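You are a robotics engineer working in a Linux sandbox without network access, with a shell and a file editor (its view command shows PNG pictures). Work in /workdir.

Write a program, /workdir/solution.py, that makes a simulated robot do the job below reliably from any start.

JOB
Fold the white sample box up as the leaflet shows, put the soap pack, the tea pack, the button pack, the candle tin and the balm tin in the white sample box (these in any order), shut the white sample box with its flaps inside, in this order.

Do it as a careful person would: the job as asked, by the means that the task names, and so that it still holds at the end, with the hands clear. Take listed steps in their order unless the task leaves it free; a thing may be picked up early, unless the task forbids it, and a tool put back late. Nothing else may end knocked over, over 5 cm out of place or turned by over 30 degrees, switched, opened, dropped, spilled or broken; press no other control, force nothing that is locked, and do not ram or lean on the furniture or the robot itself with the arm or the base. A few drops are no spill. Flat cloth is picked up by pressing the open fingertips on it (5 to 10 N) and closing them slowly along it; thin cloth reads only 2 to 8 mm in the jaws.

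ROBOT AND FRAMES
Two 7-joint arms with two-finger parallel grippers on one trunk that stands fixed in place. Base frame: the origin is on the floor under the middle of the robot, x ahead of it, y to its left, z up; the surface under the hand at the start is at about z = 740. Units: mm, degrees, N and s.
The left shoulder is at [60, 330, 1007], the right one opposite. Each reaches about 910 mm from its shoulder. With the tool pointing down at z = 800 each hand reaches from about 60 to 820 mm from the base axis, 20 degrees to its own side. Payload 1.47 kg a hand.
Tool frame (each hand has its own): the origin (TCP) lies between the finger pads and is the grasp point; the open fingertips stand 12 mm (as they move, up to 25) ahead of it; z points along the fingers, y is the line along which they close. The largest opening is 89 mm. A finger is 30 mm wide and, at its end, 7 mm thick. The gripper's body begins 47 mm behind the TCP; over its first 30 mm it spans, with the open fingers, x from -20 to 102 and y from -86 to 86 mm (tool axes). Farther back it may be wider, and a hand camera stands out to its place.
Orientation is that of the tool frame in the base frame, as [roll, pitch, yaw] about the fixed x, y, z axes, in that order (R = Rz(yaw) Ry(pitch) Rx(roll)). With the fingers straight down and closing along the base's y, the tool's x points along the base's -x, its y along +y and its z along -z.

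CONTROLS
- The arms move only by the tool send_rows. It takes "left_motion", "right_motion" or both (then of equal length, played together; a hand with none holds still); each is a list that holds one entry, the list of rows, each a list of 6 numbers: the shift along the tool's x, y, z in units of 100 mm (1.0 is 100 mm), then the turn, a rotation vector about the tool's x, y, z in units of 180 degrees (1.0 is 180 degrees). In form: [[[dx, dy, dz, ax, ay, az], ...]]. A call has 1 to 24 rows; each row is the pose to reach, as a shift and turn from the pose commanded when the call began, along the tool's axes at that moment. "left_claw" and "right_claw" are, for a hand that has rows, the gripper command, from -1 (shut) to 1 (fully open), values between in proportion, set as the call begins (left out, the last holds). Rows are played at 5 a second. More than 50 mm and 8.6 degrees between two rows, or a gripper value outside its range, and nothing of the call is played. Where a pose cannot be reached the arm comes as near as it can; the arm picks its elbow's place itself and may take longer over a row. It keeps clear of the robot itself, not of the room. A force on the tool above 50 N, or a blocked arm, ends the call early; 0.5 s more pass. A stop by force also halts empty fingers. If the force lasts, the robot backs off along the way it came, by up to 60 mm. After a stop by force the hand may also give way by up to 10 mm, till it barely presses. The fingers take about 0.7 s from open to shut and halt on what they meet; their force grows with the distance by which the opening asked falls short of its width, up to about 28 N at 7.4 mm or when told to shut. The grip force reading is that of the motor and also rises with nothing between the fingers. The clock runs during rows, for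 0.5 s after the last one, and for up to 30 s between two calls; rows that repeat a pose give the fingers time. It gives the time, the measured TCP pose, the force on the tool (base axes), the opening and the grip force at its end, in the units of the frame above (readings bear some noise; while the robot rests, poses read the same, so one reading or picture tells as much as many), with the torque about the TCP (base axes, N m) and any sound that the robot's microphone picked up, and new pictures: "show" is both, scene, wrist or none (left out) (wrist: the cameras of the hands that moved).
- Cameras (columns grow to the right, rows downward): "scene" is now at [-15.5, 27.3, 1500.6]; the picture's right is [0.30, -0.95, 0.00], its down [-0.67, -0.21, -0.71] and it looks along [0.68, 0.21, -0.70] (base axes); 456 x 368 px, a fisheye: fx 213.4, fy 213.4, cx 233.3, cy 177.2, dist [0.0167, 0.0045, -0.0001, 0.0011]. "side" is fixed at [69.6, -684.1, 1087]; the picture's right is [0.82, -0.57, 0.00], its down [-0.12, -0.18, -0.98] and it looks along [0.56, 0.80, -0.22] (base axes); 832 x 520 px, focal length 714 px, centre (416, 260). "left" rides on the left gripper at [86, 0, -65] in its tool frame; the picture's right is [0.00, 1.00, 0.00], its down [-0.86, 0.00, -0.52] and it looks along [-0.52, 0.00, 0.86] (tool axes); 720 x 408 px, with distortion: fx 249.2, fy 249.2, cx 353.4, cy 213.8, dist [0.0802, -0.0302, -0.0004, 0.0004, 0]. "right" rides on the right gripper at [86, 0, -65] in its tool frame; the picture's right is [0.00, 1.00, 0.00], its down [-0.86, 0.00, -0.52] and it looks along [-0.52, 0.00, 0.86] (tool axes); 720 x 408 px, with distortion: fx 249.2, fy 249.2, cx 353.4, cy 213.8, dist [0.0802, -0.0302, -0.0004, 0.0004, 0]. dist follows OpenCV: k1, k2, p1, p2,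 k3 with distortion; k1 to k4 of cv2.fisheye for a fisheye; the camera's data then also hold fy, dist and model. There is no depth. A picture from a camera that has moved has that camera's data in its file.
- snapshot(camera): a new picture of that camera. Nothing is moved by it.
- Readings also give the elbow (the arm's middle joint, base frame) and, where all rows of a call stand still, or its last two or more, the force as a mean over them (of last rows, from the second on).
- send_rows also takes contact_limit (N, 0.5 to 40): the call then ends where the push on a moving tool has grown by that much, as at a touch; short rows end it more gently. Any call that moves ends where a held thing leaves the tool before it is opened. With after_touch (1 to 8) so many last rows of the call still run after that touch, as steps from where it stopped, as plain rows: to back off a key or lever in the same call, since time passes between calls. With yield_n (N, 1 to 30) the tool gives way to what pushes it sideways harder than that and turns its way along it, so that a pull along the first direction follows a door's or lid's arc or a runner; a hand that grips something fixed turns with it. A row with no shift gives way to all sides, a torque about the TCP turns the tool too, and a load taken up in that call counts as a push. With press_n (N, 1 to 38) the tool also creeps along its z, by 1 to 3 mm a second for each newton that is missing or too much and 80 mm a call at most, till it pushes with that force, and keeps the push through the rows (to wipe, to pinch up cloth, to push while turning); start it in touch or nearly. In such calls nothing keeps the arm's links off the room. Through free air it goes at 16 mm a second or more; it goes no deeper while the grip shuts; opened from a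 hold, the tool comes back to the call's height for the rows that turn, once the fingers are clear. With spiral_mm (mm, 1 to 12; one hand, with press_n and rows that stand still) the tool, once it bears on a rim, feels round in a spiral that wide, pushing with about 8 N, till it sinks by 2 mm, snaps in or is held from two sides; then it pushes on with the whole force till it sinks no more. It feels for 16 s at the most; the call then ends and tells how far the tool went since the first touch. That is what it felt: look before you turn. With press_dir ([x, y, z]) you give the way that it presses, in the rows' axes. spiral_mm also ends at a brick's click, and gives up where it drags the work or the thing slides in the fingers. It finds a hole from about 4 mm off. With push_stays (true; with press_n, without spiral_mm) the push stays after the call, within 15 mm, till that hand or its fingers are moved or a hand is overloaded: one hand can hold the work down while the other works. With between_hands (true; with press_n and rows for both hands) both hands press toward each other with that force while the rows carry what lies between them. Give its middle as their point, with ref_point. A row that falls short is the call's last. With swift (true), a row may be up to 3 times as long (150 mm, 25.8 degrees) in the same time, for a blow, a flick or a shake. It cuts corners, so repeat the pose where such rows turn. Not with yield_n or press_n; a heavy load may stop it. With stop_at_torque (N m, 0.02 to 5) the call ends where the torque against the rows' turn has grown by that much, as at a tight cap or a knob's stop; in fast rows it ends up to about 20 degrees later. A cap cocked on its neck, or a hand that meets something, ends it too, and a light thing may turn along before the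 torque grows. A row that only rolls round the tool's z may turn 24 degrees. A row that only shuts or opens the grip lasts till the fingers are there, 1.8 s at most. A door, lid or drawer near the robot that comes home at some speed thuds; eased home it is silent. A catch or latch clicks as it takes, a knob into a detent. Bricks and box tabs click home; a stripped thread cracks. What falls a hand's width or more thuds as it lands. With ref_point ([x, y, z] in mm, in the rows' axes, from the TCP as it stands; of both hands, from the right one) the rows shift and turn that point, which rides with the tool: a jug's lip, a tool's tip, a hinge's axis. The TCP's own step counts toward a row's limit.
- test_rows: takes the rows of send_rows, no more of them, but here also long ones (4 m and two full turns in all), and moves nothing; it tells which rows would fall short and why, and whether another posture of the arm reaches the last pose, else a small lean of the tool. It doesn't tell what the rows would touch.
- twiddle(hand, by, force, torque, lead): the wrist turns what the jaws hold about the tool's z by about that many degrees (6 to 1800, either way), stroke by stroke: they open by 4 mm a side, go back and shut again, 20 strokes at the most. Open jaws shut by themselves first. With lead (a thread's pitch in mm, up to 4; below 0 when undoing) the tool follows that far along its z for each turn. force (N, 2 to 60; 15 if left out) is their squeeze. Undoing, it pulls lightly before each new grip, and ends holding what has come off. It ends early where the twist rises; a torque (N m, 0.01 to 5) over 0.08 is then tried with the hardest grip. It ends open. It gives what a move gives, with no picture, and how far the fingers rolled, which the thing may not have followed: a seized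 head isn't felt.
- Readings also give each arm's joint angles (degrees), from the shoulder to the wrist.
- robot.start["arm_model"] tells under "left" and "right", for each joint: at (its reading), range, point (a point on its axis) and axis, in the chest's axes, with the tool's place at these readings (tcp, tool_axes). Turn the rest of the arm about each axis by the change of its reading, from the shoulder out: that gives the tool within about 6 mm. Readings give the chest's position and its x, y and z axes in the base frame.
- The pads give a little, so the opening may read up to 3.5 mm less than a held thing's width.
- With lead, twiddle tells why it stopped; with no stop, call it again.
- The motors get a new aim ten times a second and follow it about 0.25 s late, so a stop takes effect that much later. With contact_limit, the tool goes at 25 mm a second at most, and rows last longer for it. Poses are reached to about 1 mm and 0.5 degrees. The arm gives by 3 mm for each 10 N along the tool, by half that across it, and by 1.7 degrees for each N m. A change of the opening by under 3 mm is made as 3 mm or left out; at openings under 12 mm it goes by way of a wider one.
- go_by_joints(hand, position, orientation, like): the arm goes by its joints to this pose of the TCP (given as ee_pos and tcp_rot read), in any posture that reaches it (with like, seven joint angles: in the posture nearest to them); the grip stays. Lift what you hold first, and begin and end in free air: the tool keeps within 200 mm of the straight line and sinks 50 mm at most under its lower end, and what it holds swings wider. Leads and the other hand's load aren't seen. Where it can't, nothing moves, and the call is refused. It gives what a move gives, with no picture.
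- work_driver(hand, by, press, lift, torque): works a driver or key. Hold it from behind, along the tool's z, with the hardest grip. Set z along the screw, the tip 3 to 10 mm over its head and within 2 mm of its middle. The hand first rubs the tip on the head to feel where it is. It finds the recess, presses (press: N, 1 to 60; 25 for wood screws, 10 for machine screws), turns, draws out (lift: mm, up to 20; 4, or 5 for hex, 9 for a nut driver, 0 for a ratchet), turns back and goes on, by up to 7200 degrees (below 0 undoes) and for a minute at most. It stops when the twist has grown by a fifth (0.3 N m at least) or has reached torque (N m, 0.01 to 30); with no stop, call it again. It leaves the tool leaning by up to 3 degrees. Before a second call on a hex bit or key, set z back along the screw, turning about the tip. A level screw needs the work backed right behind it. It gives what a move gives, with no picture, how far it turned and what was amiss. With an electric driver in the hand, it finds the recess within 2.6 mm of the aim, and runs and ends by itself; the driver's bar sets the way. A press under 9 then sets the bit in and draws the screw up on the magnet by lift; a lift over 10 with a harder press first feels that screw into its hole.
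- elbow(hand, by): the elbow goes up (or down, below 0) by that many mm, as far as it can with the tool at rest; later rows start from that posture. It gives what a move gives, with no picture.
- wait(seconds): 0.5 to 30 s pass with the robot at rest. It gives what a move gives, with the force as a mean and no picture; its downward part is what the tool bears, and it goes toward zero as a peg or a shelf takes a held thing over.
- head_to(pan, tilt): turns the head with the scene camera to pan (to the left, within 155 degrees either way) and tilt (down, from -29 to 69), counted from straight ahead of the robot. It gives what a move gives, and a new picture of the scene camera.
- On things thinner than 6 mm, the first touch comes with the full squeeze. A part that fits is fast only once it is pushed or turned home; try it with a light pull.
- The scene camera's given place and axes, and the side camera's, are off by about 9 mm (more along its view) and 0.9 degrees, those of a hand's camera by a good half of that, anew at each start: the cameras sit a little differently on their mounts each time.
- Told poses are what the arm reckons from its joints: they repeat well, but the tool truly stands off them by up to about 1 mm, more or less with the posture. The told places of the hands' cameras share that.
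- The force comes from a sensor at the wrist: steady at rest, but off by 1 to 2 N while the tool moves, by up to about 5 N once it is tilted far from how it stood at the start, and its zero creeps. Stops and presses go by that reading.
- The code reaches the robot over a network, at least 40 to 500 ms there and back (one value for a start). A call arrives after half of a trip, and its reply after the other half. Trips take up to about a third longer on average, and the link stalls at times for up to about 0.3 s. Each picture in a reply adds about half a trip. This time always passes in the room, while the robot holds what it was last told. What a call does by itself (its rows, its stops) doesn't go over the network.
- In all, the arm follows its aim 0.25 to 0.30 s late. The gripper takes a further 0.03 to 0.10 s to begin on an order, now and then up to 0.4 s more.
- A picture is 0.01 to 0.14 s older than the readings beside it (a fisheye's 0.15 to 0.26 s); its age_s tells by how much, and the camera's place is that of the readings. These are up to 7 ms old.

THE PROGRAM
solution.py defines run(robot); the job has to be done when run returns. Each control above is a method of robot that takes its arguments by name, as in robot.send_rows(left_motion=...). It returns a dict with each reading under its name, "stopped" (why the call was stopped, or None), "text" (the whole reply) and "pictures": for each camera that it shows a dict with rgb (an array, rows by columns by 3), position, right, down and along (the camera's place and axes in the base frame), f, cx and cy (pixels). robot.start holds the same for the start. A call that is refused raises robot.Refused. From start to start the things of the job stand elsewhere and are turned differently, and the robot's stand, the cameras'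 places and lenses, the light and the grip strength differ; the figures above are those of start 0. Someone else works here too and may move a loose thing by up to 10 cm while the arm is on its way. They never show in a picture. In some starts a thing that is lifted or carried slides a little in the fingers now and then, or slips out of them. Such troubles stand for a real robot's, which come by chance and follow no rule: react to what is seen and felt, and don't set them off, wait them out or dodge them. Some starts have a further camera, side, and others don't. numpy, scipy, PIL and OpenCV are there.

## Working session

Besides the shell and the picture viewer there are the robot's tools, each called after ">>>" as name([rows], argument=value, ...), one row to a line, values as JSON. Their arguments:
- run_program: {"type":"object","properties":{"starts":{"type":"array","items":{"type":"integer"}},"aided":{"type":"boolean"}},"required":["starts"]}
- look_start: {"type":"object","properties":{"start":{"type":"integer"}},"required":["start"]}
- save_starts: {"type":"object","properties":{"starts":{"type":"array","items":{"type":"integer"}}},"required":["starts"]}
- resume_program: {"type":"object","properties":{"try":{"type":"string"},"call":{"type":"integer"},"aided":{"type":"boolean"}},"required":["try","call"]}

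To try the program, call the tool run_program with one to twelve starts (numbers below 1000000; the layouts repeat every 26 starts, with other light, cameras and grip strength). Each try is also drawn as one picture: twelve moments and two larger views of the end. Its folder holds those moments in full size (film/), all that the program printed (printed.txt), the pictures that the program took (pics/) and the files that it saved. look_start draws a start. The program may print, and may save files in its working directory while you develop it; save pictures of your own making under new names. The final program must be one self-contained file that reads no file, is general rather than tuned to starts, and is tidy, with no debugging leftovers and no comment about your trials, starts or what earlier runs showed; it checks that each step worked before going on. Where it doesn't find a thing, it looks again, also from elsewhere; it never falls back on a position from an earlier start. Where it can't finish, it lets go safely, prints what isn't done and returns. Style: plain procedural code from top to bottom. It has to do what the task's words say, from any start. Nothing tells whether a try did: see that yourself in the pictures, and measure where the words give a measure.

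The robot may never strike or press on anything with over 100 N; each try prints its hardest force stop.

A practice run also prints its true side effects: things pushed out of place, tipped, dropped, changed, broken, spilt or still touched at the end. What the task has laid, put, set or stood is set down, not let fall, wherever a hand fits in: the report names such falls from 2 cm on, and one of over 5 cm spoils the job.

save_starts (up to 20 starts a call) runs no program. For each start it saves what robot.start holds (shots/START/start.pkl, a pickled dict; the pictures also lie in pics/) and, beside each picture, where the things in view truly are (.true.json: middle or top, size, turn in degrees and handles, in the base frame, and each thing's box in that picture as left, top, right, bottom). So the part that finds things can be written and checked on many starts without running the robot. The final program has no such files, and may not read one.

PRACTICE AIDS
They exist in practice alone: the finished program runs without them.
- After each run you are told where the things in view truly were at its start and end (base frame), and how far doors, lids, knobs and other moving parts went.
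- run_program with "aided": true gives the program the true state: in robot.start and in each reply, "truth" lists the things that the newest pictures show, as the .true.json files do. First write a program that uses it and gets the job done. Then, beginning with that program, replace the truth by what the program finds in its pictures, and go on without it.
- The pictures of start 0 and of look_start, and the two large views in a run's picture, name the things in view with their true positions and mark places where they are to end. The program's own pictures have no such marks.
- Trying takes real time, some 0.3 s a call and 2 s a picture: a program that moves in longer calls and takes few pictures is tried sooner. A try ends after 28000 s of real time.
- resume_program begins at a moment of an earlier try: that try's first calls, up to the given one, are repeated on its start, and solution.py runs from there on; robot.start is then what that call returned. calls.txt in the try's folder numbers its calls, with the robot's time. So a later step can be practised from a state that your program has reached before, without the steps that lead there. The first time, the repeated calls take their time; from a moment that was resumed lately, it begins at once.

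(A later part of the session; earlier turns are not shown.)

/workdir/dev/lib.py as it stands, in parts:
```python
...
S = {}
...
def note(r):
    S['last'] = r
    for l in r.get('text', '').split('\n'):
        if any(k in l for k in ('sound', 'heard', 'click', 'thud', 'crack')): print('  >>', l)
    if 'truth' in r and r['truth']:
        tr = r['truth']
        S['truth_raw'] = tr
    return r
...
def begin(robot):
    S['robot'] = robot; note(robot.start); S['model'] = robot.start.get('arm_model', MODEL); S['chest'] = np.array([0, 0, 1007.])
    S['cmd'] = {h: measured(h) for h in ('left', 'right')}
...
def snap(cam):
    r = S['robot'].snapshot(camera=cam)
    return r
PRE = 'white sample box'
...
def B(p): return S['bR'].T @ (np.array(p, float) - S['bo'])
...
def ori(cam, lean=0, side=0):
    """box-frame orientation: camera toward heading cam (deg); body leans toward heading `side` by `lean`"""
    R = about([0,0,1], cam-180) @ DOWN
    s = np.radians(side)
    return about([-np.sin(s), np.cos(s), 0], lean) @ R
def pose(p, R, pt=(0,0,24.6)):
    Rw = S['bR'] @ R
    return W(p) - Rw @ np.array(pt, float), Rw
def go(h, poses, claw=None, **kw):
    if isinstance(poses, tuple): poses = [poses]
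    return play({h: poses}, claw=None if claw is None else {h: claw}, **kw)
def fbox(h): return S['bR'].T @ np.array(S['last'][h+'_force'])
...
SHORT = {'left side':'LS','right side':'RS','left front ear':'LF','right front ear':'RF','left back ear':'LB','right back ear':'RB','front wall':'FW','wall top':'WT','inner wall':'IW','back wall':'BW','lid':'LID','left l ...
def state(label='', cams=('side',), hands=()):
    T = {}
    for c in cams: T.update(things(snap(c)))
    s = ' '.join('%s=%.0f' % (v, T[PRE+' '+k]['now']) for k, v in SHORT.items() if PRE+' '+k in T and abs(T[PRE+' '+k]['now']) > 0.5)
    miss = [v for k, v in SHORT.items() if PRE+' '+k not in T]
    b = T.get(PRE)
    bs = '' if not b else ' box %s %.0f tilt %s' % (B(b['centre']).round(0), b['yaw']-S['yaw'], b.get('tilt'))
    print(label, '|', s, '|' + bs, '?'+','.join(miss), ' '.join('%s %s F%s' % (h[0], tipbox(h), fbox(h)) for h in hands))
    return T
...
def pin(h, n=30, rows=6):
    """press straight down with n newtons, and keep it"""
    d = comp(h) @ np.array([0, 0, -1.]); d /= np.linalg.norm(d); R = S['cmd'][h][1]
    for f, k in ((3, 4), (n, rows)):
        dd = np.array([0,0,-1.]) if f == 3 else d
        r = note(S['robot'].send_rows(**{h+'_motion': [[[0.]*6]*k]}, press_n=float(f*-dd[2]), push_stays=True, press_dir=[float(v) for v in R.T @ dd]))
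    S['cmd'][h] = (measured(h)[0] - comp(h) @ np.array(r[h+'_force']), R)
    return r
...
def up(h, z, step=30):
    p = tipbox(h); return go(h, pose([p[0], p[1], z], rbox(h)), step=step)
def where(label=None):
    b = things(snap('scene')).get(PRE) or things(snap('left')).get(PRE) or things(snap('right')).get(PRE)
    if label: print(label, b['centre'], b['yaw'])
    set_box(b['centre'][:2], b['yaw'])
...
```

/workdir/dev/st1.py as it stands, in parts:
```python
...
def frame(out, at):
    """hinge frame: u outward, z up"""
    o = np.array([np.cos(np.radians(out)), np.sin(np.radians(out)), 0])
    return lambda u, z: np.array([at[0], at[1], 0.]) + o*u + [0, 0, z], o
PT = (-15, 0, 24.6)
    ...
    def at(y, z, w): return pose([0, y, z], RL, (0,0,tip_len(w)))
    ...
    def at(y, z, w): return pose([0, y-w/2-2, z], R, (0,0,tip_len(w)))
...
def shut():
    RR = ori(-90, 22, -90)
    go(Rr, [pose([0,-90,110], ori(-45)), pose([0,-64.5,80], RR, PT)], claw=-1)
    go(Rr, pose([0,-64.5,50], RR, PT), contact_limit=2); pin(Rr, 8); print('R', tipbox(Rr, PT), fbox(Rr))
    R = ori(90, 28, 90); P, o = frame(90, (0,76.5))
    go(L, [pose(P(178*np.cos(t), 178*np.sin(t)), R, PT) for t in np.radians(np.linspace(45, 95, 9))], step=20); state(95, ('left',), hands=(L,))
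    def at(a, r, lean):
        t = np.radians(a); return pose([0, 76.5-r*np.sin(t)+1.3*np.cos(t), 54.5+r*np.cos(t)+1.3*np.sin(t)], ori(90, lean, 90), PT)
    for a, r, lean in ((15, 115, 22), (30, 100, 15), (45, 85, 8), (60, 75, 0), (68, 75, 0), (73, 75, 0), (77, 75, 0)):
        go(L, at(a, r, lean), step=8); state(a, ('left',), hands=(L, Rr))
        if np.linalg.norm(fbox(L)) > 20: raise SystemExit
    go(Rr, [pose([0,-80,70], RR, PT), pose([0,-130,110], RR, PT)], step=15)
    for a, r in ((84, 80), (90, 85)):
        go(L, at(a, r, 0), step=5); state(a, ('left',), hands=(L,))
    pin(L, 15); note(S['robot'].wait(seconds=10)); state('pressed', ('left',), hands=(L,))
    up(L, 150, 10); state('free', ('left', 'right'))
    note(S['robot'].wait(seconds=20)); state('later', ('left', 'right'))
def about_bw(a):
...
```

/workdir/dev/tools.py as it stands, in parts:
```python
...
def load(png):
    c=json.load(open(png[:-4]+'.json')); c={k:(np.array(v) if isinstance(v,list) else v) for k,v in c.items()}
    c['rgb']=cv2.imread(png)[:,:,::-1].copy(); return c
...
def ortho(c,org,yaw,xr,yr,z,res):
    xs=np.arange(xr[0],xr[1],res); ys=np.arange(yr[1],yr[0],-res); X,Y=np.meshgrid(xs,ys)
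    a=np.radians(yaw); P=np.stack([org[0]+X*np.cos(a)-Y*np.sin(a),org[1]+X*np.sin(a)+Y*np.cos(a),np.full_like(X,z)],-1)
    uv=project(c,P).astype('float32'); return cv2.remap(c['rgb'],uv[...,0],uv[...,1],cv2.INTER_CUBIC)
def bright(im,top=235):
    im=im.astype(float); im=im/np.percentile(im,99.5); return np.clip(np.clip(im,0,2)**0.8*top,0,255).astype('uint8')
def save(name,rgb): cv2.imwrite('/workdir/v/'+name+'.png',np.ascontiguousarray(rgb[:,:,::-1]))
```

>>> resume_program(try="030_start4", call=283, aided=true)

```text
start 4: the program ran to its end; ended at 674 s after 44 calls; force stops 0; side effects: none; picture: runs/032_start4/film.png
truly, at the start (base frame, mm): white sample box middle [613.0, 259.0, 741.0], turned -2.0 degrees; soap pack middle [567.0, -116.0, 749.0], turned -28.0 degrees; white sample box inside top [613.0, 260.0, 743.0], turned -2.0 degrees; tea pack middle [455.0, -172.0, 749.0], turned 81.0 degrees; button pack middle [583.0, -210.0, 748.0], turned -110.0 degrees; candle tin middle [657.0, -116.0, 749.0], turned 23.0 degrees; balm tin middle [656.0, -7.0, 749.0], turned 13.0 degrees; white sample box left front ear middle [497.0, 159.0, 741.0], turned to -0.0 degrees (shut 90.0, open 0.0); white sample box left side middle [500.0, 262.0, 741.0], turned to -0.0 degrees (shut 90.0, open 0.0); white sample box left back ear middle [503.0, 364.0, 741.0], turned to 0.0 degrees (shut 90.0, open 0.0); white sample box front wall middle [610.0, 156.0, 741.0], turned to -0.0 degrees (shut 90.0, open 0.0); white sample box wall top middle [609.0, 126.0, 741.0], turned to -0.0 degrees (shut 90.0, open 0.0); white sample box inner wall middle [608.0, 96.0, 741.0], turned to -0.0 degrees (shut 90.0, open 0.0); white sample box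 back wall middle [616.0, 362.0, 741.0], turned to -0.0 degrees (shut 90.0, open 0.0); white sample box left lid wing middle [516.0, 466.0, 741.0], turned to 0.0 degrees (shut 90.0, open 0.0)
truly, at the end (base frame, mm): white sample box middle [462.0, -116.0, 741.0], turned 1.0 degrees; soap pack middle [555.0, -216.0, 749.0], turned -3.0 degrees; white sample box inside top [462.0, -114.0, 743.0], turned 1.0 degrees; tea pack middle [381.0, -399.0, 749.0], turned 0.0 degrees; button pack middle [559.0, -399.0, 748.0], turned -180.0 degrees; candle tin middle [649.0, -349.0, 749.0], turned 0.0 degrees; balm tin middle [650.0, -269.0, 749.0], turned 0.0 degrees; white sample box lid flap middle [458.0, 147.0, 816.0], turned to 80.6 degrees (shut 90.0, open 0.0); white sample box wall top middle [463.0, -190.0, 795.0], turned to 82.6 degrees (shut 90.0, open 0.0); white sample box lid middle [459.0, 81.0, 775.0], turned to -0.8 degrees (shut 90.0, open 0.0); white sample box inner wall middle [463.0, -186.0, 769.0], turned to 96.6 degrees (shut 90.0, open 0.0); white sample box front wall middle [463.0, -193.0, 768.0], turned to 89.5 degrees (shut 90.0, open 0.0); white sample box left lid wing middle [375.0, 77.0, 795.0], turned to 83.1 degrees (shut 90.0, open 0.0); white sample box right lid wing middle [543.0, 79.0, 796.0], turned to 85.5 degrees (shut 90.0, open 0.0); white sample box right side middle [549.0, -115.0, 768.0], turned to 88.9 degrees (shut 90.0, open 0.0); white sample box left side middle [375.0, -117.0, 768.0], turned to 88.9 degrees (shut 90.0, open 0.0)
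truly, parts that move: white sample box left front ear turns from 90 (shut) to 0 (open) degrees: -0 at the start, -0 to 90.8 on the way, 90.8 at the end; white sample box left side turns from 90 (shut) to 0 (open) degrees: -0 at the start, -0 to 88.9 on the way, 88.9 at the end; white sample box left back ear turns from 90 (shut) to 0 (open) degrees: 0 at the start, 0 to 86.9 on the way, 86.8 at the end; white sample box front wall turns from 90 (shut) to 0 (open) degrees: -0 at the start, -0 to 90.5 on the way, 89.5 at the end; white sample box wall top turns from 90 (shut) to 0 (open) degrees: -0 at the start, -0 to 83.1 on the way, 82.6 at the end; white sample box inner wall turns from 90 (shut) to 0 (open) degrees: -0 at the start, -0 to 96.6 on the way, 96.6 at the end; white sample box back wall turns from 90 (shut) to 0 (open) degrees: -0 at the start, -0 to -0 on the way, -0 at the end; white sample box left lid wing turns from 90 (shut) to 0 (open) degrees: 0 at the start, 0 to 83.2 on the way, 83.1 at the end
box [462.0, -115.0, 742.0] 1.0
R [  0.6 -72.6  56.6] [-0.9  1.1 10.2]
pinch | LS=89 RF=90 FW=90 WT=83 IW=96 LW=83 RW=86 FL=80 | box [0. 1. 1.] 0 tilt 0 ?RS,LF,LB,RB,BW l [  0.5 277.   26.3] F[-0.7  0.2 -0.3]
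3.2
25 | LS=89 RS=89 FW=90 WT=83 IW=96 LID=12 LW=83 RW=86 FL=78 | box [ 1. -0.  3.] 0 tilt 2 ?LF,RF,LB,RB,BW l [ -0.2 248.3 109.1] F[-0.9  1.2 -0.2] r [  0.7 -73.9  56.3] F[-0.5 -1.3  9.8]
55 | LS=89 RS=89 FW=90 WT=83 IW=96 LID=14 LW=83 RW=86 FL=77 | box [ 1. -0.  2.] 0 tilt 1 ?LF,RF,LB,RB,BW l [  0.2 171.2 179.6] F[-1.2  0.8  0.1] r [  0.8 -73.5  56.4] F[-0.2 -0.9  9.6]
35 | LS=89 RS=89 FW=90 WT=83 IW=96 LID=5 LW=83 RW=86 FL=79 | box [1. 1. 2.] 0 tilt 0 ?LF,RF,LB,RB,BW l [  0.1 226.1 137.1] F[ 0.1 -0.1 -0.6] r [  0.7 -73.   56.5] F[-0.  -1.1  9.8]
free | LS=89 RS=89 RF=90 LB=87 RB=87 FW=90 WT=83 IW=96 FL=79 | box [1. 1. 1.] 0 tilt 0 ?LF,BW,LID,LW,RW l [  0.2 202.1 185.2] F[ 0.2 -0.5 -0.2] r [  0.7 -73.   56.5] F[ 0.2 -0.6  9.7]
behind | LS=89 RS=89 FW=90 WT=83 IW=96 LID=-1 LW=83 RW=86 FL=79 | box [1. 1. 1.] 0 tilt 0 ?LF,RF,LB,RB,BW l [  0.1 280.7  60.4] F[-0.8 -0.3 -0.4] r [  0.7 -73.   56.4] F[ 0.5 -0.1  9.3]
50 | LS=89 RS=89 FW=90 WT=83 IW=96 LID=4 LW=83 RW=86 FL=120 | box [ 1. -2.  1.] 0 tilt 0 ?LF,RF,LB,RB,BW l [ -0.3 200.6 124.6] F[-0.9  0.9  0.2]
80 | LS=89 RS=89 LF=91 RF=91 FW=90 WT=83 IW=96 LID=-1 RW=86 | box [ 1. -2.  1.] 0 tilt 0 ?LB,RB,BW,LW,FL l [  0.6 117.9 162.4] F[-1.  -0.2 -0.7]
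94 | LS=89 RS=89 LF=91 RF=91 LB=87 RB=87 FW=90 WT=83 IW=96 | box [ 1. -2.  1.] 0 tilt 0 ?BW,LID,LW,RW,FL l [ -0.1  75.4 164.9] F[-0.8 -0.3 -0.5]
free | LS=89 RS=89 FW=90 WT=83 IW=96 LID=-1 LW=83 RW=86 FL=81 | box [ 1. -2.  1.] 0 tilt 0 ?LF,RF,LB,RB,BW l [  0.2 221.8 102.6] F[-0.5 -0.1 -0.4]
box [462.0, -116.0, 741.0] 1.0
```

```bash
cd /workdir/dev; python3 - <<'EOF'
s=open('lib0.py').read()
s=s.replace("""    miss = [v""","""    if PRE+' lid' in T:
        c = B(T[PRE+' lid']['centre']); la = np.radians(T[PRE+' lid']['now'])
        s += ' bw~%.0f' % np.degrees(np.arctan2(c[2]-1.3, c[1]-76.5)-np.arctan2(71.5*np.sin(la), 53.1+71.5*np.cos(la)))
    miss = [v""")
s=s.replace("""'?'+','.join(miss), ""","")
s=s.replace("""for k, v in SHORT.items() if PRE+' '+k in T and abs""","""for k, v in SHORT.items() if v not in S.get('quiet', ()) and PRE+' '+k in T and abs""")
open('lib0.py','w').write(s)
EOF
cat >> st1.py <<'EOF'
def push_lid():
    RH = ori(-90, 20, -90)
    go(Rr, pose([0,-73,65], RH), claw=-1); go(Rr, pose([0,-73,45], RH), contact_limit=2); pin(Rr, 10)
    P, o = frame(90, (0,76.5)); R = ori(90, 35, 90)
    go(L, [pose([0, 300, 150], R, PT), pose([0, 290, 25], R, PT), pose([0, 250, 25], R, PT)], claw=-1); state('behind', ('left', 'side'), hands=(L, Rr))
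    for a0, a1 in ((10, 30), (30, 55), (55, 80), (80, 94)):
        go(L, [pose(P(175*np.cos(t), 175*np.sin(t)), R, PT) for t in np.radians(np.linspace(a0, a1, 6))], step=15); state(a1, ('left', 'side'), hands=(L,))
    note(S['robot'].wait(seconds=8))
    go(L, [pose(P(175*np.cos(t), 175*np.sin(t)), R, PT) for t in np.radians(np.linspace(94, 35, 9))], step=20); state('free', ('left', 'side'), hands=(L,))
    up(Rr, 110); where('box')
EOF
cat > e1.py <<'EOF'
def run(robot):
    begin(robot); where('box'); S['quiet'] = ('LS','RS','LF','RF','LB','RB','FW','WT','IW')
    push_lid(); snap('side')
EOF
cat lib0.py kin.py > lib.py; cat lib.py st1.py e1.py > ../solution.py; tail -3 ../runs/032_start4/calls.txt | cut -c1-200
```

```text
325 672.3 s send_rows
326 672.7 s snapshot
327 673.4 s snapshot
```

>>> resume_program(try="032_start4", call=325, aided=true)

```text
start 4: the program ran to its end; ended at 718 s after 27 calls; force stops 0; side effects: none; picture: runs/033_start4/film.png
truly, at the start (base frame, mm): white sample box middle [613.0, 259.0, 741.0], turned -2.0 degrees; soap pack middle [567.0, -116.0, 749.0], turned -28.0 degrees; white sample box inside top [613.0, 260.0, 743.0], turned -2.0 degrees; tea pack middle [455.0, -172.0, 749.0], turned 81.0 degrees; button pack middle [583.0, -210.0, 748.0], turned -110.0 degrees; candle tin middle [657.0, -116.0, 749.0], turned 23.0 degrees; balm tin middle [656.0, -7.0, 749.0], turned 13.0 degrees; white sample box left front ear middle [497.0, 159.0, 741.0], turned to -0.0 degrees (shut 90.0, open 0.0); white sample box left side middle [500.0, 262.0, 741.0], turned to -0.0 degrees (shut 90.0, open 0.0); white sample box left back ear middle [503.0, 364.0, 741.0], turned to 0.0 degrees (shut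 90.0, open 0.0); white sample box front wall middle [610.0, 156.0, 741.0], turned to -0.0 degrees (shut 90.0, open 0.0); white sample box wall top middle [609.0, 126.0, 741.0], turned to -0.0 degrees (shut 90.0, open 0.0); white sample box inner wall middle [608.0, 96.0, 741.0], turned to -0.0 degrees (shut 90.0, open 0.0); white sample box back wall middle [616.0, 362.0, 741.0], turned to -0.0 degrees (shut 90.0, open 0.0); white sample box left lid wing middle [516.0, 466.0, 741.0], turned to 0.0 degrees (shut 90.0, open 0.0)
truly, at the end (base frame, mm): white sample box middle [463.0, -115.0, 741.0], turned 1.0 degrees; soap pack middle [555.0, -216.0, 749.0], turned -3.0 degrees; white sample box inside top [463.0, -113.0, 743.0], turned 1.0 degrees; tea pack middle [381.0, -399.0, 749.0], turned 0.0 degrees; button pack middle [559.0, -399.0, 748.0], turned -180.0 degrees; candle tin middle [649.0, -349.0, 749.0], turned 0.0 degrees; balm tin middle [650.0, -269.0, 749.0], turned 0.0 degrees; white sample box lid flap middle [460.0, 100.0, 887.0], turned to 80.5 degrees (shut 90.0, open 0.0); white sample box wall top middle [465.0, -189.0, 795.0], turned to 82.6 degrees (shut 90.0, open 0.0); white sample box lid middle [461.0, 57.0, 822.0], turned to 0.1 degrees (shut 90.0, open 0.0); white sample box inner wall middle [464.0, -185.0, 769.0], turned to 96.6 degrees (shut 90.0, open 0.0); white sample box front wall middle [465.0, -192.0, 768.0], turned to 89.5 degrees (shut 90.0, open 0.0); white sample box left lid wing middle [376.0, 45.0, 839.0], turned to 83.1 degrees (shut 90.0, open 0.0); white sample box right lid wing middle [544.0, 48.0, 839.0], turned to 85.4 degrees (shut 90.0, open 0.0); white sample box left side middle [376.0, -116.0, 768.0],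 turned to 88.8 degrees (shut 90.0, open 0.0); white sample box right side middle [550.0, -114.0, 768.0], turned to 88.8 degrees (shut 90.0, open 0.0)
truly, parts that move: white sample box left front ear turns from 90 (shut) to 0 (open) degrees: -0 at the start, -0 to -0 on the way, -0 at the end; white sample box left side turns from 90 (shut) to 0 (open) degrees: -0 at the start, -0 to 88.9 on the way, 88.8 at the end; white sample box left back ear turns from 90 (shut) to 0 (open) degrees: 0 at the start, 0 to 86.9 on the way, 86.8 at the end; white sample box front wall turns from 90 (shut) to 0 (open) degrees: -0 at the start, -0 to 90.5 on the way, 89.5 at the end; white sample box wall top turns from 90 (shut) to 0 (open) degrees: -0 at the start, -0 to 83.1 on the way, 82.6 at the end; white sample box inner wall turns from 90 (shut) to 0 (open) degrees: -0 at the start, -0 to 96.6 on the way, 96.6 at the end; white sample box back wall turns from 90 (shut) to 0 (open) degrees: -0 at the start, -0 to 16.2 on the way, 16.2 at the end; white sample box left lid wing turns from 90 (shut) to 0 (open) degrees: 0 at the start, 0 to 83.2 on the way, 83.1 at the end
box [462.0, -116.0, 741.0] 1.0
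behind | LID=-1 LW=83 RW=85 FL=81 bw~16 | box [ 1. -0.  1.] 0 tilt 0 l [ -0.4 262.7  16.5] F[-0.2 -0.3 -0.4] r [  0.2 -72.7  56.6] F[-2.1  0.9 11.6]
30 | LID=3 LW=83 RW=85 FL=81 bw~31 | box [ 1. -0.  2.] 0 tilt 0 l [ -0.2 240.3  78.9] F[-0.8  0.1 -0.2]
55 | LID=8 LW=83 RW=85 FL=81 bw~50 | box [ 1. -0.  4.] 0 tilt 2 l [ -0.6 189.  135.5] F[-0.2  0.3 -0.6]
80 | LID=9 LW=83 RW=85 FL=81 bw~74 | box [1. 1. 5.] 0 tilt 3 l [ -0.4 119.3 164.1] F[-0.7  0.3 -0.6]
94 | LID=8 LW=83 RW=85 FL=81 bw~88 | box [1. 1. 5.] 0 tilt 3 l [ -0.5  76.3 165.8] F[-0.6 -0.1 -0.6]
free | LW=83 RW=85 FL=80 bw~42 | box [1. 1. 2.] 0 tilt 0 l [ -0.4 232.1  91.4] F[-0.4 -0.7 -0.6]
box [463.0, -115.0, 741.0] 1.0
```

```bash
cd /workdir/dev; python3 - <<'EOF'
s=open('st1.py').read()
s=s.replace("go(Rr, [pose([0,-90,110], ori(-45)), pose([0,-64.5,80], RR, PT)], claw=-1)","go(Rr, [pose([0,-64.5,80], RR, PT)], claw=-1)")
s=s.replace("""go(L, [pose(P(178*np.cos(t), 178*np.sin(t)), R, PT) for t in np.radians(np.linspace(45, 95, 9))], step=20); state(95, ('left',), hands=(L,))""","""go(L, [pose(P(175*np.cos(t), 175*np.sin(t)), R, PT) for t in np.radians(np.linspace(35, 95, 9))], step=20); state(95, ('left', 'side'), hands=(L,))""")
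s=s.replace("""state(a, ('left',), hands=(L, Rr))
        if np.linalg.norm(fbox(L))""","""state(a, ('left', 'side'), hands=(L, Rr))
        if np.linalg.norm(fbox(L))""")
s=s.replace("""go(L, at(a, r, 0), step=5); state(a, ('left',), hands=(L,))""","""go(L, at(a, r, 0), step=5); state(a, ('left', 'side'), hands=(L,))""")
s=s.replace("""state('pressed', ('left',), hands=(L,))""","""state('pressed', ('left', 'side'), hands=(L,))""")
s=s.replace("""state('free', ('left', 'right'))
    note(S['robot'].wait(seconds=20)); state('later', ('left', 'right'))""","""state('free', ('left', 'side'))
    note(S['robot'].wait(seconds=20)); state('later', ('left', 'side'))""")
open('st1.py','w').write(s)
EOF
cat > e1.py <<'EOF'
def run(robot):
    begin(robot); where('box'); S['quiet'] = ('LS','RS','LF','RF','LB','RB','FW','WT','IW')
    shut(); snap('side')
EOF
cat lib.py st1.py e1.py > ../solution.py; tail -4 ../runs/033_start4/calls.txt | cut -c1-200
```

```text
349 714.6 s snapshot
350 716.2 s send_rows
351 716.7 s snapshot
352 717.3 s snapshot
```

>>> resume_program(try="033_start4", call=350, aided=true)

```text
start 4: the program ran to its end; ended at 802 s after 48 calls; force stops 0; side effects: none; picture: runs/034_start4/film.png
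truly, at the start (base frame, mm): white sample box middle [613.0, 259.0, 741.0], turned -2.0 degrees; soap pack middle [567.0, -116.0, 749.0], turned -28.0 degrees; white sample box inside top [613.0, 260.0, 743.0], turned -2.0 degrees; tea pack middle [455.0, -172.0, 749.0], turned 81.0 degrees; button pack middle [583.0, -210.0, 748.0], turned -110.0 degrees; candle tin middle [657.0, -116.0, 749.0], turned 23.0 degrees; balm tin middle [656.0, -7.0, 749.0], turned 13.0 degrees; white sample box left front ear middle [497.0, 159.0, 741.0], turned to -0.0 degrees (shut 90.0, open 0.0); white sample box left side middle [500.0, 262.0, 741.0], turned to -0.0 degrees (shut 90.0, open 0.0); white sample box left back ear middle [503.0, 364.0, 741.0], turned to 0.0 degrees (shut 90.0, open 0.0); white sample box front wall middle [610.0, 156.0, 741.0], turned to -0.0 degrees (shut 90.0, open 0.0); white sample box wall top middle [609.0, 126.0, 741.0], turned to -0.0 degrees (shut 90.0, open 0.0); white sample box inner wall middle [608.0, 96.0, 741.0], turned to -0.0 degrees (shut 90.0, open 0.0); white sample box back wall middle [616.0, 362.0, 741.0], turned to -0.0 degrees (shut 90.0, open 0.0); white sample box left lid wing middle [516.0, 466.0, 741.0], turned to 0.0 degrees (shut 90.0, open 0.0)
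truly, at the end (base frame, mm): white sample box middle [465.0, -121.0, 741.0], turned 1.0 degrees; soap pack middle [555.0, -219.0, 749.0], turned 1.0 degrees; tea pack middle [381.0, -399.0, 749.0], turned 0.0 degrees; button pack middle [559.0, -399.0, 748.0], turned -180.0 degrees; candle tin middle [649.0, -349.0, 749.0], turned 0.0 degrees; balm tin middle [650.0, -269.0, 749.0], turned 0.0 degrees; white sample box wall top middle [466.0, -195.0, 795.0], turned to 82.5 degrees (shut 90.0, open 0.0); white sample box front wall middle [466.0, -198.0, 768.0], turned to 89.5 degrees (shut 90.0, open 0.0); white sample box lid middle [465.0, -116.0, 791.0], turned to 92.8 degrees (shut 90.0, open 0.0); white sample box inner wall middle [466.0, -191.0, 769.0], turned to 96.7 degrees (shut 90.0, open 0.0); white sample box lid flap middle [466.0, -187.0, 766.0], turned to 87.3 degrees (shut 90.0, open 0.0); white sample box back wall middle [463.0, -44.0, 768.0], turned to 89.8 degrees (shut 90.0, open 0.0); white sample box left lid wing middle [382.0, -120.0, 771.0], turned to 88.1 degrees (shut 90.0, open 0.0); white sample box right lid wing middle [548.0, -117.0, 771.0], turned to 88.1 degrees (shut 90.0, open 0.0); white sample box left side middle [378.0, -123.0, 768.0], turned to 89.5 degrees (shut 90.0, open 0.0); white sample box right side middle [552.0, -119.0, 768.0], turned to 89.5 degrees (shut 90.0, open 0.0)
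truly, parts that move: white sample box left front ear turns from 90 (shut) to 0 (open) degrees: -0 at the start, -0 to -0 on the way, -0 at the end; white sample box left side turns from 90 (shut) to 0 (open) degrees: -0 at the start, -0 to 89.5 on the way, 89.5 at the end; white sample box left back ear turns from 90 (shut) to 0 (open) degrees: 0 at the start, 0 to 90.1 on the way, 89.6 at the end; white sample box front wall turns from 90 (shut) to 0 (open) degrees: -0 at the start, -0 to 90.5 on the way, 89.5 at the end; white sample box wall top turns from 90 (shut) to 0 (open) degrees: -0 at the start, -0 to 82.6 on the way, 82.5 at the end; white sample box inner wall turns from 90 (shut) to 0 (open) degrees: -0 at the start, -0 to 96.7 on the way, 96.7 at the end; white sample box back wall turns from 90 (shut) to 0 (open) degrees: -0 at the start, -0 to 90.5 on the way, 89.8 at the end; white sample box left lid wing turns from 90 (shut) to 0 (open) degrees: 0 at the start, 0 to 88.1 on the way, 88.1 at the end
box [463.0, -115.0, 741.0] 1.0
R [  1.2 -64.4  60.1] [-0.8  0.7  7.6]
95 | LID=6 LW=83 RW=85 FL=80 bw~91 | box [ 1. -0.  2.] 0 tilt 1 l [  0.1  74.7 167.7] F[-0.2 -0.2 -0.3]
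15 | LID=14 LW=83 RW=85 FL=80 bw~91 | box [ 1. -0.  2.] 0 tilt 0 l [  0.2  62.2 160.2] F[-0.5  0.3  0.5] r [  1.3 -78.7  54.4] F[-0.9  0.   8.7]
30 | LID=29 LW=83 RW=85 FL=80 bw~91 | box [ 1. -0.  2.] 0 tilt 0 l [  0.6  42.7 138.4] F[0.2 0.2 1. ] r [  1.5 -78.5  54.4] F[-0.9  0.4  8.8]
45 | BW=90 LID=44 LW=85 RW=85 FL=80 bw~90 | box [ 1. -0.  2.] 0 tilt 0 l [ -0.1  32.7 113.4] F[-0.6  0.2  1.3] r [  1.5 -78.6  54.3] F[-0.7  0.3  8.7]
60 | BW=90 LID=59 LW=87 RW=87 FL=80 bw~90 | box [ 1. -0.  1.] 0 tilt 0 l [-0.1 27.4 93.9] F[-0.2 -0.9  1.7] r [  1.5 -78.7  54.3] F[-0.8  0.2  8.5]
68 | BW=90 LID=61 LW=87 RW=87 FL=80 bw~90 | box [ 2. -0.  1.] 0 tilt 0 l [ 0.6 25.4 90.8] F[-4.8  7.4 11.3] r [  1.9 -80.5  53.8] F[ 0.2 -3.   5.8]
73 | BW=90 LID=72 LW=87 RW=87 FL=101 bw~91 | box [ 2. -0.  1.] 0 tilt 0 l [-0.1 20.4 78.3] F[-0.4  0.   2.1] r [  1.8 -80.6  53.5] F[ 0.4 -2.8  8. ]
77 | BW=90 LID=75 LW=88 RW=88 FL=100 bw~90 | box [ 2. -0.  1.] 0 tilt 0 l [ 0.3 18.9 73.7] F[-0.3 -0.3  2.5] r [  1.8 -80.4  53.5] F[ 0.7 -2.9  7.4]
84 | BW=90 LID=82 LW=88 RW=88 FL=96 bw~92 | box [ 2. -4.  1.] 0 tilt 0 l [ 0.2 12.  65.1] F[-0.7 -0.1  1.9]
90 | BW=90 LID=89 LW=88 RW=88 FL=91 bw~93 | box [ 2. -7.  1.] 0 tilt 0 l [ 0.1  6.7 56.5] F[0.3 0.1 1.7]
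pressed | BW=90 LID=93 LW=88 RW=88 FL=88 bw~92 | box [ 2. -7.  1.] 0 tilt 0 l [ 0.6  7.4 52.9] F[-1.9 -1.2 14.7]
free | BW=90 LID=93 LW=88 RW=88 FL=87 bw~92 | box [ 2. -6.  1.] 0 tilt 0 
later | BW=90 LID=93 LW=88 RW=88 FL=87 bw~92 | box [ 2. -6.  1.] 0 tilt 0
```

View /workdir/runs/034_start4/film.png

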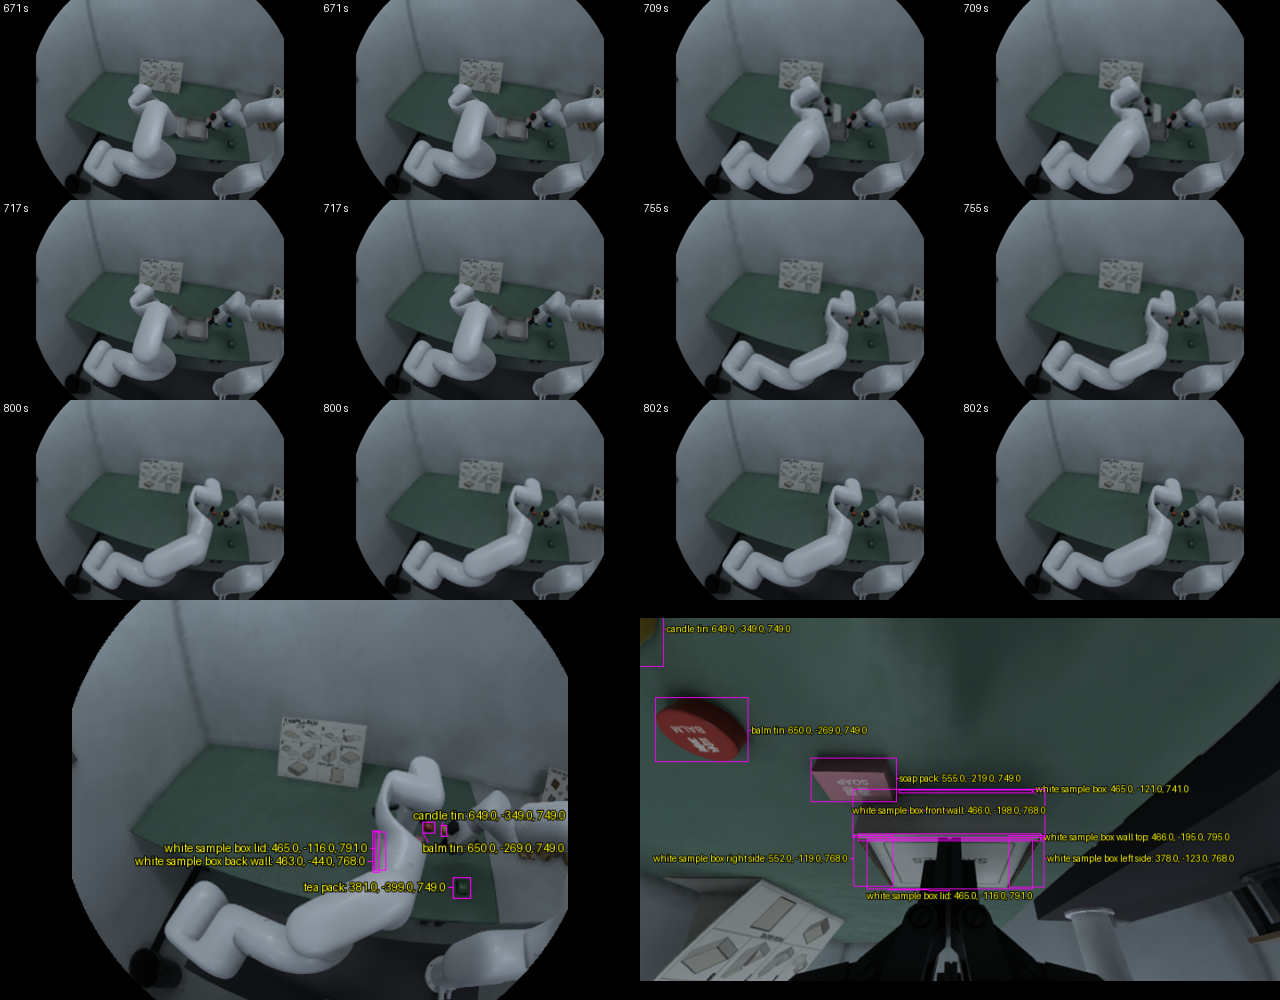

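```bash
cd /workdir; ls runs/018_start4 runs/018_start4/pics | head -40; ls shots/4 shots/4/pics; cat shots/4/pics/000_left.json; ls v | head -80; python3 -c "
import pickle
s=pickle.load(open('shots/4/start.pkl','rb')); print(s.keys()); print({k:(v if k!='rgb' else v.shape) for k,v in s['pictures']['left'].items()})"
```

```text
runs/018_start4:
calls.txt
film
film.png
pics
printed.txt
solution.py

runs/018_start4/pics:
000_left.json
000_left.png
000_right.json
000_right.png
000_scene.json
000_scene.png
000_side.json
000_side.png
008_scene.json
008_scene.png
015_scene.json
015_scene.png
022_scene.json
022_scene.png
032_left.json
032_left.png
038_left.json
038_left.png
043_left.json
043_left.png
045_left.json
045_left.png
048_scene.json
048_scene.png
054_right.json
054_right.png
061_right.json
061_right.png
065_right.json
065_right.png
067_right.json
shots/4:
pics
start.pkl

shots/4/pics:
000_left.json
000_left.png
000_left.true.json
000_right.json
000_right.png
000_right.true.json
000_scene.json
000_scene.png
000_scene.true.json
000_side.json
000_side.png
000_side.true.json
{"position": [327.6, 206.5, 1146.5], "right": [-0.0002, 1.0, 0.0017], "down": [0.856, -0.0008, 0.5171], "along": [0.5171, 0.0016, -0.856], "f": 249.2, "cx": 353.4, "cy": 213.8, "fy": 249.2, "dist": [0.0802, -0.0302, -0.0004, 0.0004, 0], "model": "radial", "age_s": 0.051}a.png
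all.png
leaf0.png
left0.png
o.png
scene0.png
side0.png
dict_keys(['stopped', 'text', 'time_s', 'left_ee_pos', 'left_tcp_rot', 'left_force', 'left_torque', 'left_gripper_width', 'left_finger_force', 'left_joint angles', 'left_elbow', 'right_ee_pos', 'right_tcp_rot', 'right_force', 'right_torque', 'right_gripper_width', 'right_finger_force', 'right_joint angles', 'right_elbow', 'chest position', 'chest axes', 'head pan, tilt', 'pictures', 'arm_model'])
{'position': array([ 327.6,  206.5, 1146.5]), 'right': array([-2.0e-04,  1.0e+00,  1.7e-03]), 'down': array([ 8.560e-01, -8.000e-04,  5.171e-01]), 'along': array([ 0.5171,  0.0016, -0.856 ]), 'f': 249.2, 'cx': 353.4, 'cy': 213.8, 'fy': 249.2, 'dist': array([ 0.0802, -0.0302, -0.0004,  0.0004,  0.    ]), 'model': 'radial', 'age_s': 0.051, 'rgb': (408, 720, 3)}
```

```bash
cd /workdir/dev; cat > m1.py <<'EOF'
from tools import *
ims=[]
for s in range(26):
    c=load(f'../shots/{s}/pics/000_scene.png')
    o=ortho(c,(0,0),90,(-650,750),(-1050,-150),740,5)   # right = +y ... 
    o=o[::-1,::-1].copy()
    o=np.clip(o.astype(float)*1.5,0,255).astype('uint8')
    cv2.putText(o,str(s),(3,14),0,.5,(255,255,0),1); ims.append(o)
while len(ims)%5: ims.append(ims[0]*0)
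save('all',np.vstack([np.hstack(ims[i:i+5]) for i in range(0,len(ims),5)]))
EOF
python3 m1.py
```

```text
(no output)
```

View /workdir/v/all.png

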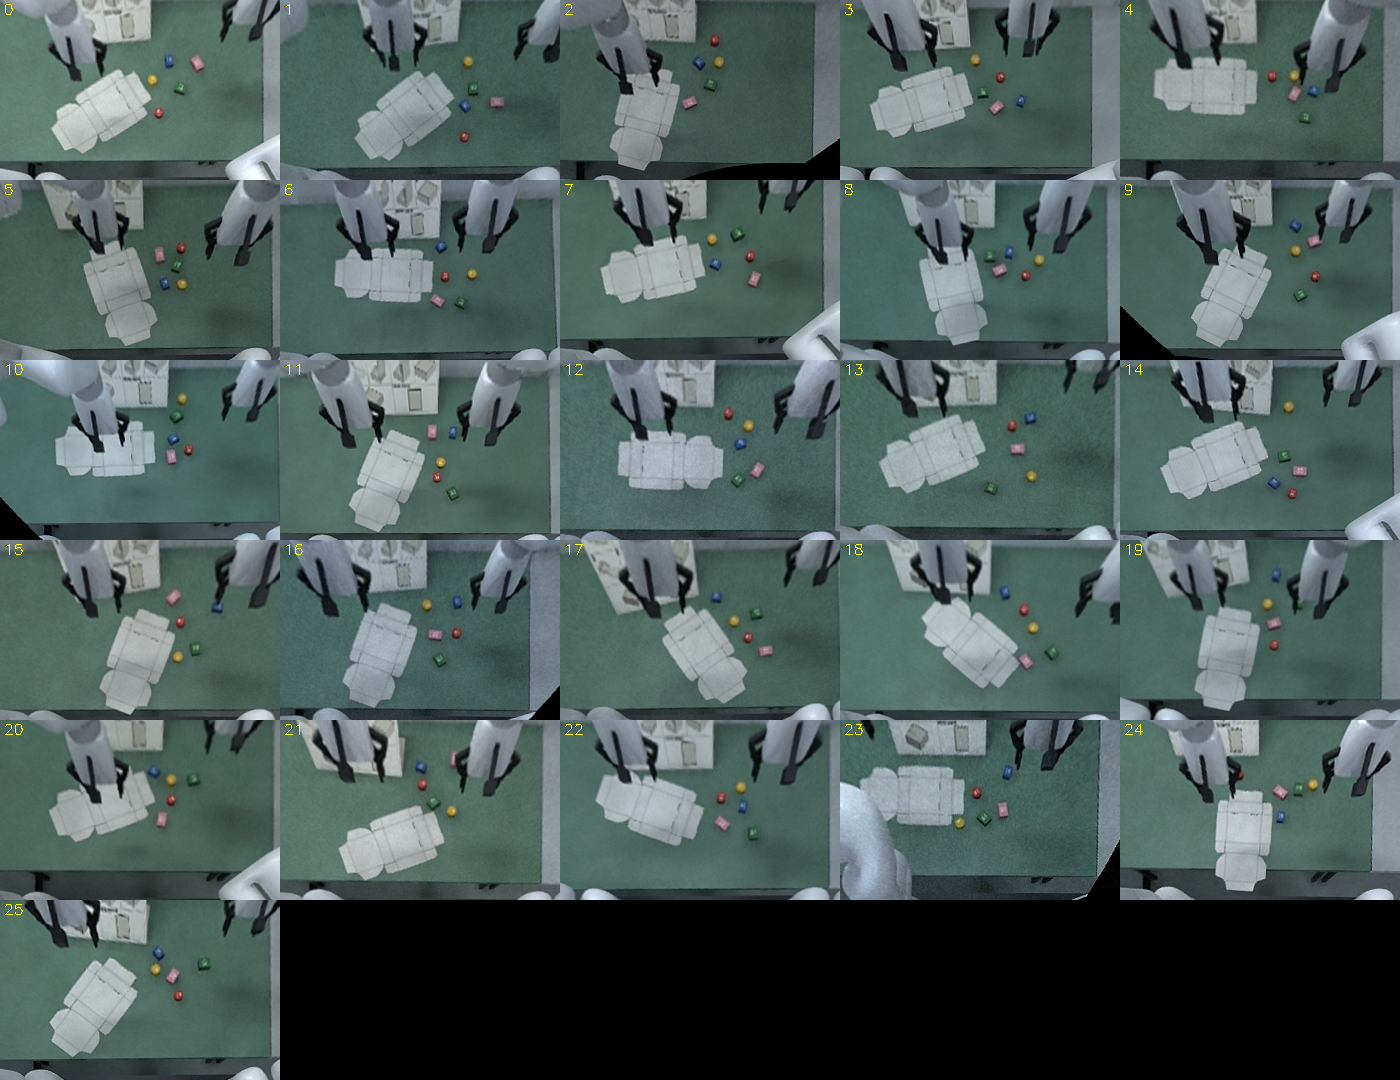

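```bash
cd /workdir/dev; cat > m2.py <<'EOF'
from tools import *
import sys
for s in range(26):
    t=json.load(open(f'../shots/{s}/pics/000_left.true.json'))
    t=t if isinstance(t,list) else t.get('things')
    b=[x for x in t if x['name']=='white sample box']
    c=load(f'../shots/{s}/pics/000_left.png')
    if b: print(s,b[0]['centre'],b[0]['yaw'],b[0].get('box'),c['position'], round(c['f']),c['dist'])
EOF
python3 m2.py; cat fitc.py
```

```text
0 [523.0, 194.0, 741.0] 32.0 [243, 82, 412, 247] [ 382.8  220.7 1059.1] 249 [ 0.0802 -0.0302 -0.0004  0.0004  0.    ]
1 [481.0, 86.0, 741.0] 37.0 [250, 56, 416, 225] [ 363.9  108.1 1085.3] 249 [ 0.0802 -0.0302 -0.0004  0.0004  0.    ]
2 [526.0, 308.0, 741.0] 76.0 [343, 151, 474, 253] [ 319.6  222.7 1107.3] 249 [ 0.0802 -0.0302 -0.0004  0.0004  0.    ]
3 [539.0, 283.0, 741.0] 17.0 [343, 142, 448, 248] [ 327.7  206.2 1131.6] 249 [ 0.0802 -0.0302 -0.0004  0.0004  0.    ]
4 [613.0, 259.0, 741.0] -2.0 [339, 195, 425, 271] [ 327.6  206.5 1146.5] 249 [ 0.0802 -0.0302 -0.0004  0.0004  0.    ]
5 [531.0, 154.0, 741.0] 108.0 [274, 90, 446, 243] [ 407.7  138.4 1038.9] 249 [ 0.0802 -0.0302 -0.0004  0.0004  0.    ]
6 [603.0, 156.0, 741.0] -3.0 [308, 184, 404, 271] [ 348.6  157.3 1099.8] 249 [ 0.0802 -0.0302 -0.0004  0.0004  0.    ]
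7 [595.0, 222.0, 741.0] 11.0 [333, 172, 429, 266] [ 346.3  162.7 1116.2] 249 [ 0.0802 -0.0302 -0.0004  0.0004  0.    ]
8 [548.0, 175.0, 741.0] 103.0 [323, 146, 470, 269] [ 362.2  113.2 1045.4] 249 [ 0.0802 -0.0302 -0.0004  0.0004  0.    ]
9 [518.0, 163.0, 741.0] 64.0 [323, 149, 447, 251] [ 290.2  108.8 1146.6] 249 [ 0.0802 -0.0302 -0.0004  0.0004  0.    ]
10 [628.0, 168.0, 741.0] 2.0 [322, 202, 425, 289] [ 356.4  135.  1069.4] 249 [ 0.0802 -0.0302 -0.0004  0.0004  0.    ]
11 [520.0, 192.0, 741.0] 68.0 [283, 134, 418, 249] [ 330.1  202.1 1102.7] 249 [ 0.0802 -0.0302 -0.0004  0.0004  0.    ]
12 [534.0, 253.0, 741.0] 178.0 [355, 148, 473, 252] [ 344.1  170.9 1082.6] 249 [ 0.0802 -0.0302 -0.0004  0.0004  0.    ]
13 [572.0, 226.0, 741.0] 23.0 [319, 150, 435, 261] [ 342.3  174.  1118.3] 249 [ 0.0802 -0.0302 -0.0004  0.0004  0.    ]
14 [556.0, 205.0, 741.0] 22.0 [326, 134, 441, 248] [ 351.7  149.2 1132.1] 249 [ 0.0802 -0.0302 -0.0004  0.0004  0.    ]
15 [492.0, 57.0, 741.0] 69.0 [218, 101, 365, 238] [ 352.   148.7 1086.6] 249 [ 0.0802 -0.0302 -0.0004  0.0004  0.    ]
16 [522.0, 226.0, 741.0] 71.0 [289, 148, 403, 244] [ 304.   249.9 1146.4] 249 [ 0.0802 -0.0302 -0.0004  0.0004  0.    ]
17 [512.0, 49.0, 741.0] 124.0 [253, 143, 380, 253] [ 286.9  117.2 1146.9] 249 [ 0.0802 -0.0302 -0.0004  0.0004  0.    ]
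18 [491.0, 38.0, 741.0] -40.0 [238, 61, 393, 220] [ 365.7   97.9 1113.8] 249 [ 0.0802 -0.0302 -0.0004  0.0004  0.    ]
19 [512.0, 206.0, 741.0] 79.0 [280, 86, 436, 222] [ 403.8  212.3 1054.8] 249 [ 0.0802 -0.0302 -0.0004  0.0004  0.    ]
20 [644.0, 177.0, 741.0] 21.0 [315, 204, 432, 303] [ 355.5  134.7 1067.6] 249 [ 0.0802 -0.0302 -0.0004  0.0004  0.    ]
21 [454.0, 133.0, 741.0] 20.0 [243, 67, 381, 208] [ 336.5  187.3 1131.1] 249 [ 0.0802 -0.0302 -0.0004  0.0004  0.    ]
22 [576.0, 212.0, 742.0] -20.0 [287, 128, 433, 266] [ 404.3  210.4 1054.6] 249 [ 0.0802 -0.0302 -0.0004  0.0004  0.    ]
23 [630.0, 327.0, 741.0] -2.0 [265, 148, 359, 239] [ 419.6  401.1 1144.5] 249 [ 0.0802 -0.0302 -0.0004  0.0004  0.    ]
24 [506.0, 137.0, 741.0] 87.0 [254, 135, 386, 236] [ 337.8  185.2 1084.6] 249 [ 0.0802 -0.0302 -0.0004  0.0004  0.    ]
25 [548.0, 235.0, 741.0] 52.0 [314, 107, 451, 235] [ 374.4  188.2 1137.6] 249 [ 0.0802 -0.0302 -0.0004  0.0004  0.    ]
from lib import *
from scipy.optimize import nnls
S['model']=MODEL; S['chest']=np.array([0,0,1007.])
D=pickle.load(open('../runs/014_start16/comp.pkl','rb'))
for wr,iso in ((200,1),(30,0),(30,1)):
  A=[];b=[]
  for cmd,me,F,T,q in D:
    p,R,pts,axs=fk('right',q); tip=p+R@[0,0,24.6]; Jv=np.cross(axs,p-pts).T/1000; Jw=axs.T
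    tau=np.cross(axs,tip-pts)@np.array(F)/1000
    d=me[0]-cmd[0]; w=Rot.from_matrix(me[1]@cmd[1].T).as_rotvec()
    if np.linalg.norm(F)>2:
        A.append(np.c_[np.vstack([Jv*tau*1000,Jw*tau*wr]),np.r_[F,0,0,0]*iso]); b.append(np.r_[d,w*wr])
  A=np.vstack(A);b=np.concatenate(b)
  c,res=nnls(A,b); print(np.minimum(1/np.maximum(c,1e-9),9999).round(1).tolist(),res/np.sqrt(len(b)))
print((A@c-b).reshape(-1,6)[:,:3].round(1).tolist())
```

```bash
cd /workdir/dev; cat > m2.py <<'EOF'
from tools import *
ims=[]
for s in (1,22):
    t=json.load(open(f'../shots/{s}/pics/000_left.true.json'))
    t=t if isinstance(t,list) else t.get('things')
    b=[x for x in t if x['name']=='white sample box'][0]
    c=load(f'../shots/{s}/pics/000_left.png')
    o=bright(ortho(c,b['centre'],b['yaw'],(-160,160),(-210,340),742.6,.5))
    ims.append(o)
save('o',np.hstack(ims))
EOF
python3 m2.py
```

```text
(no output)
```

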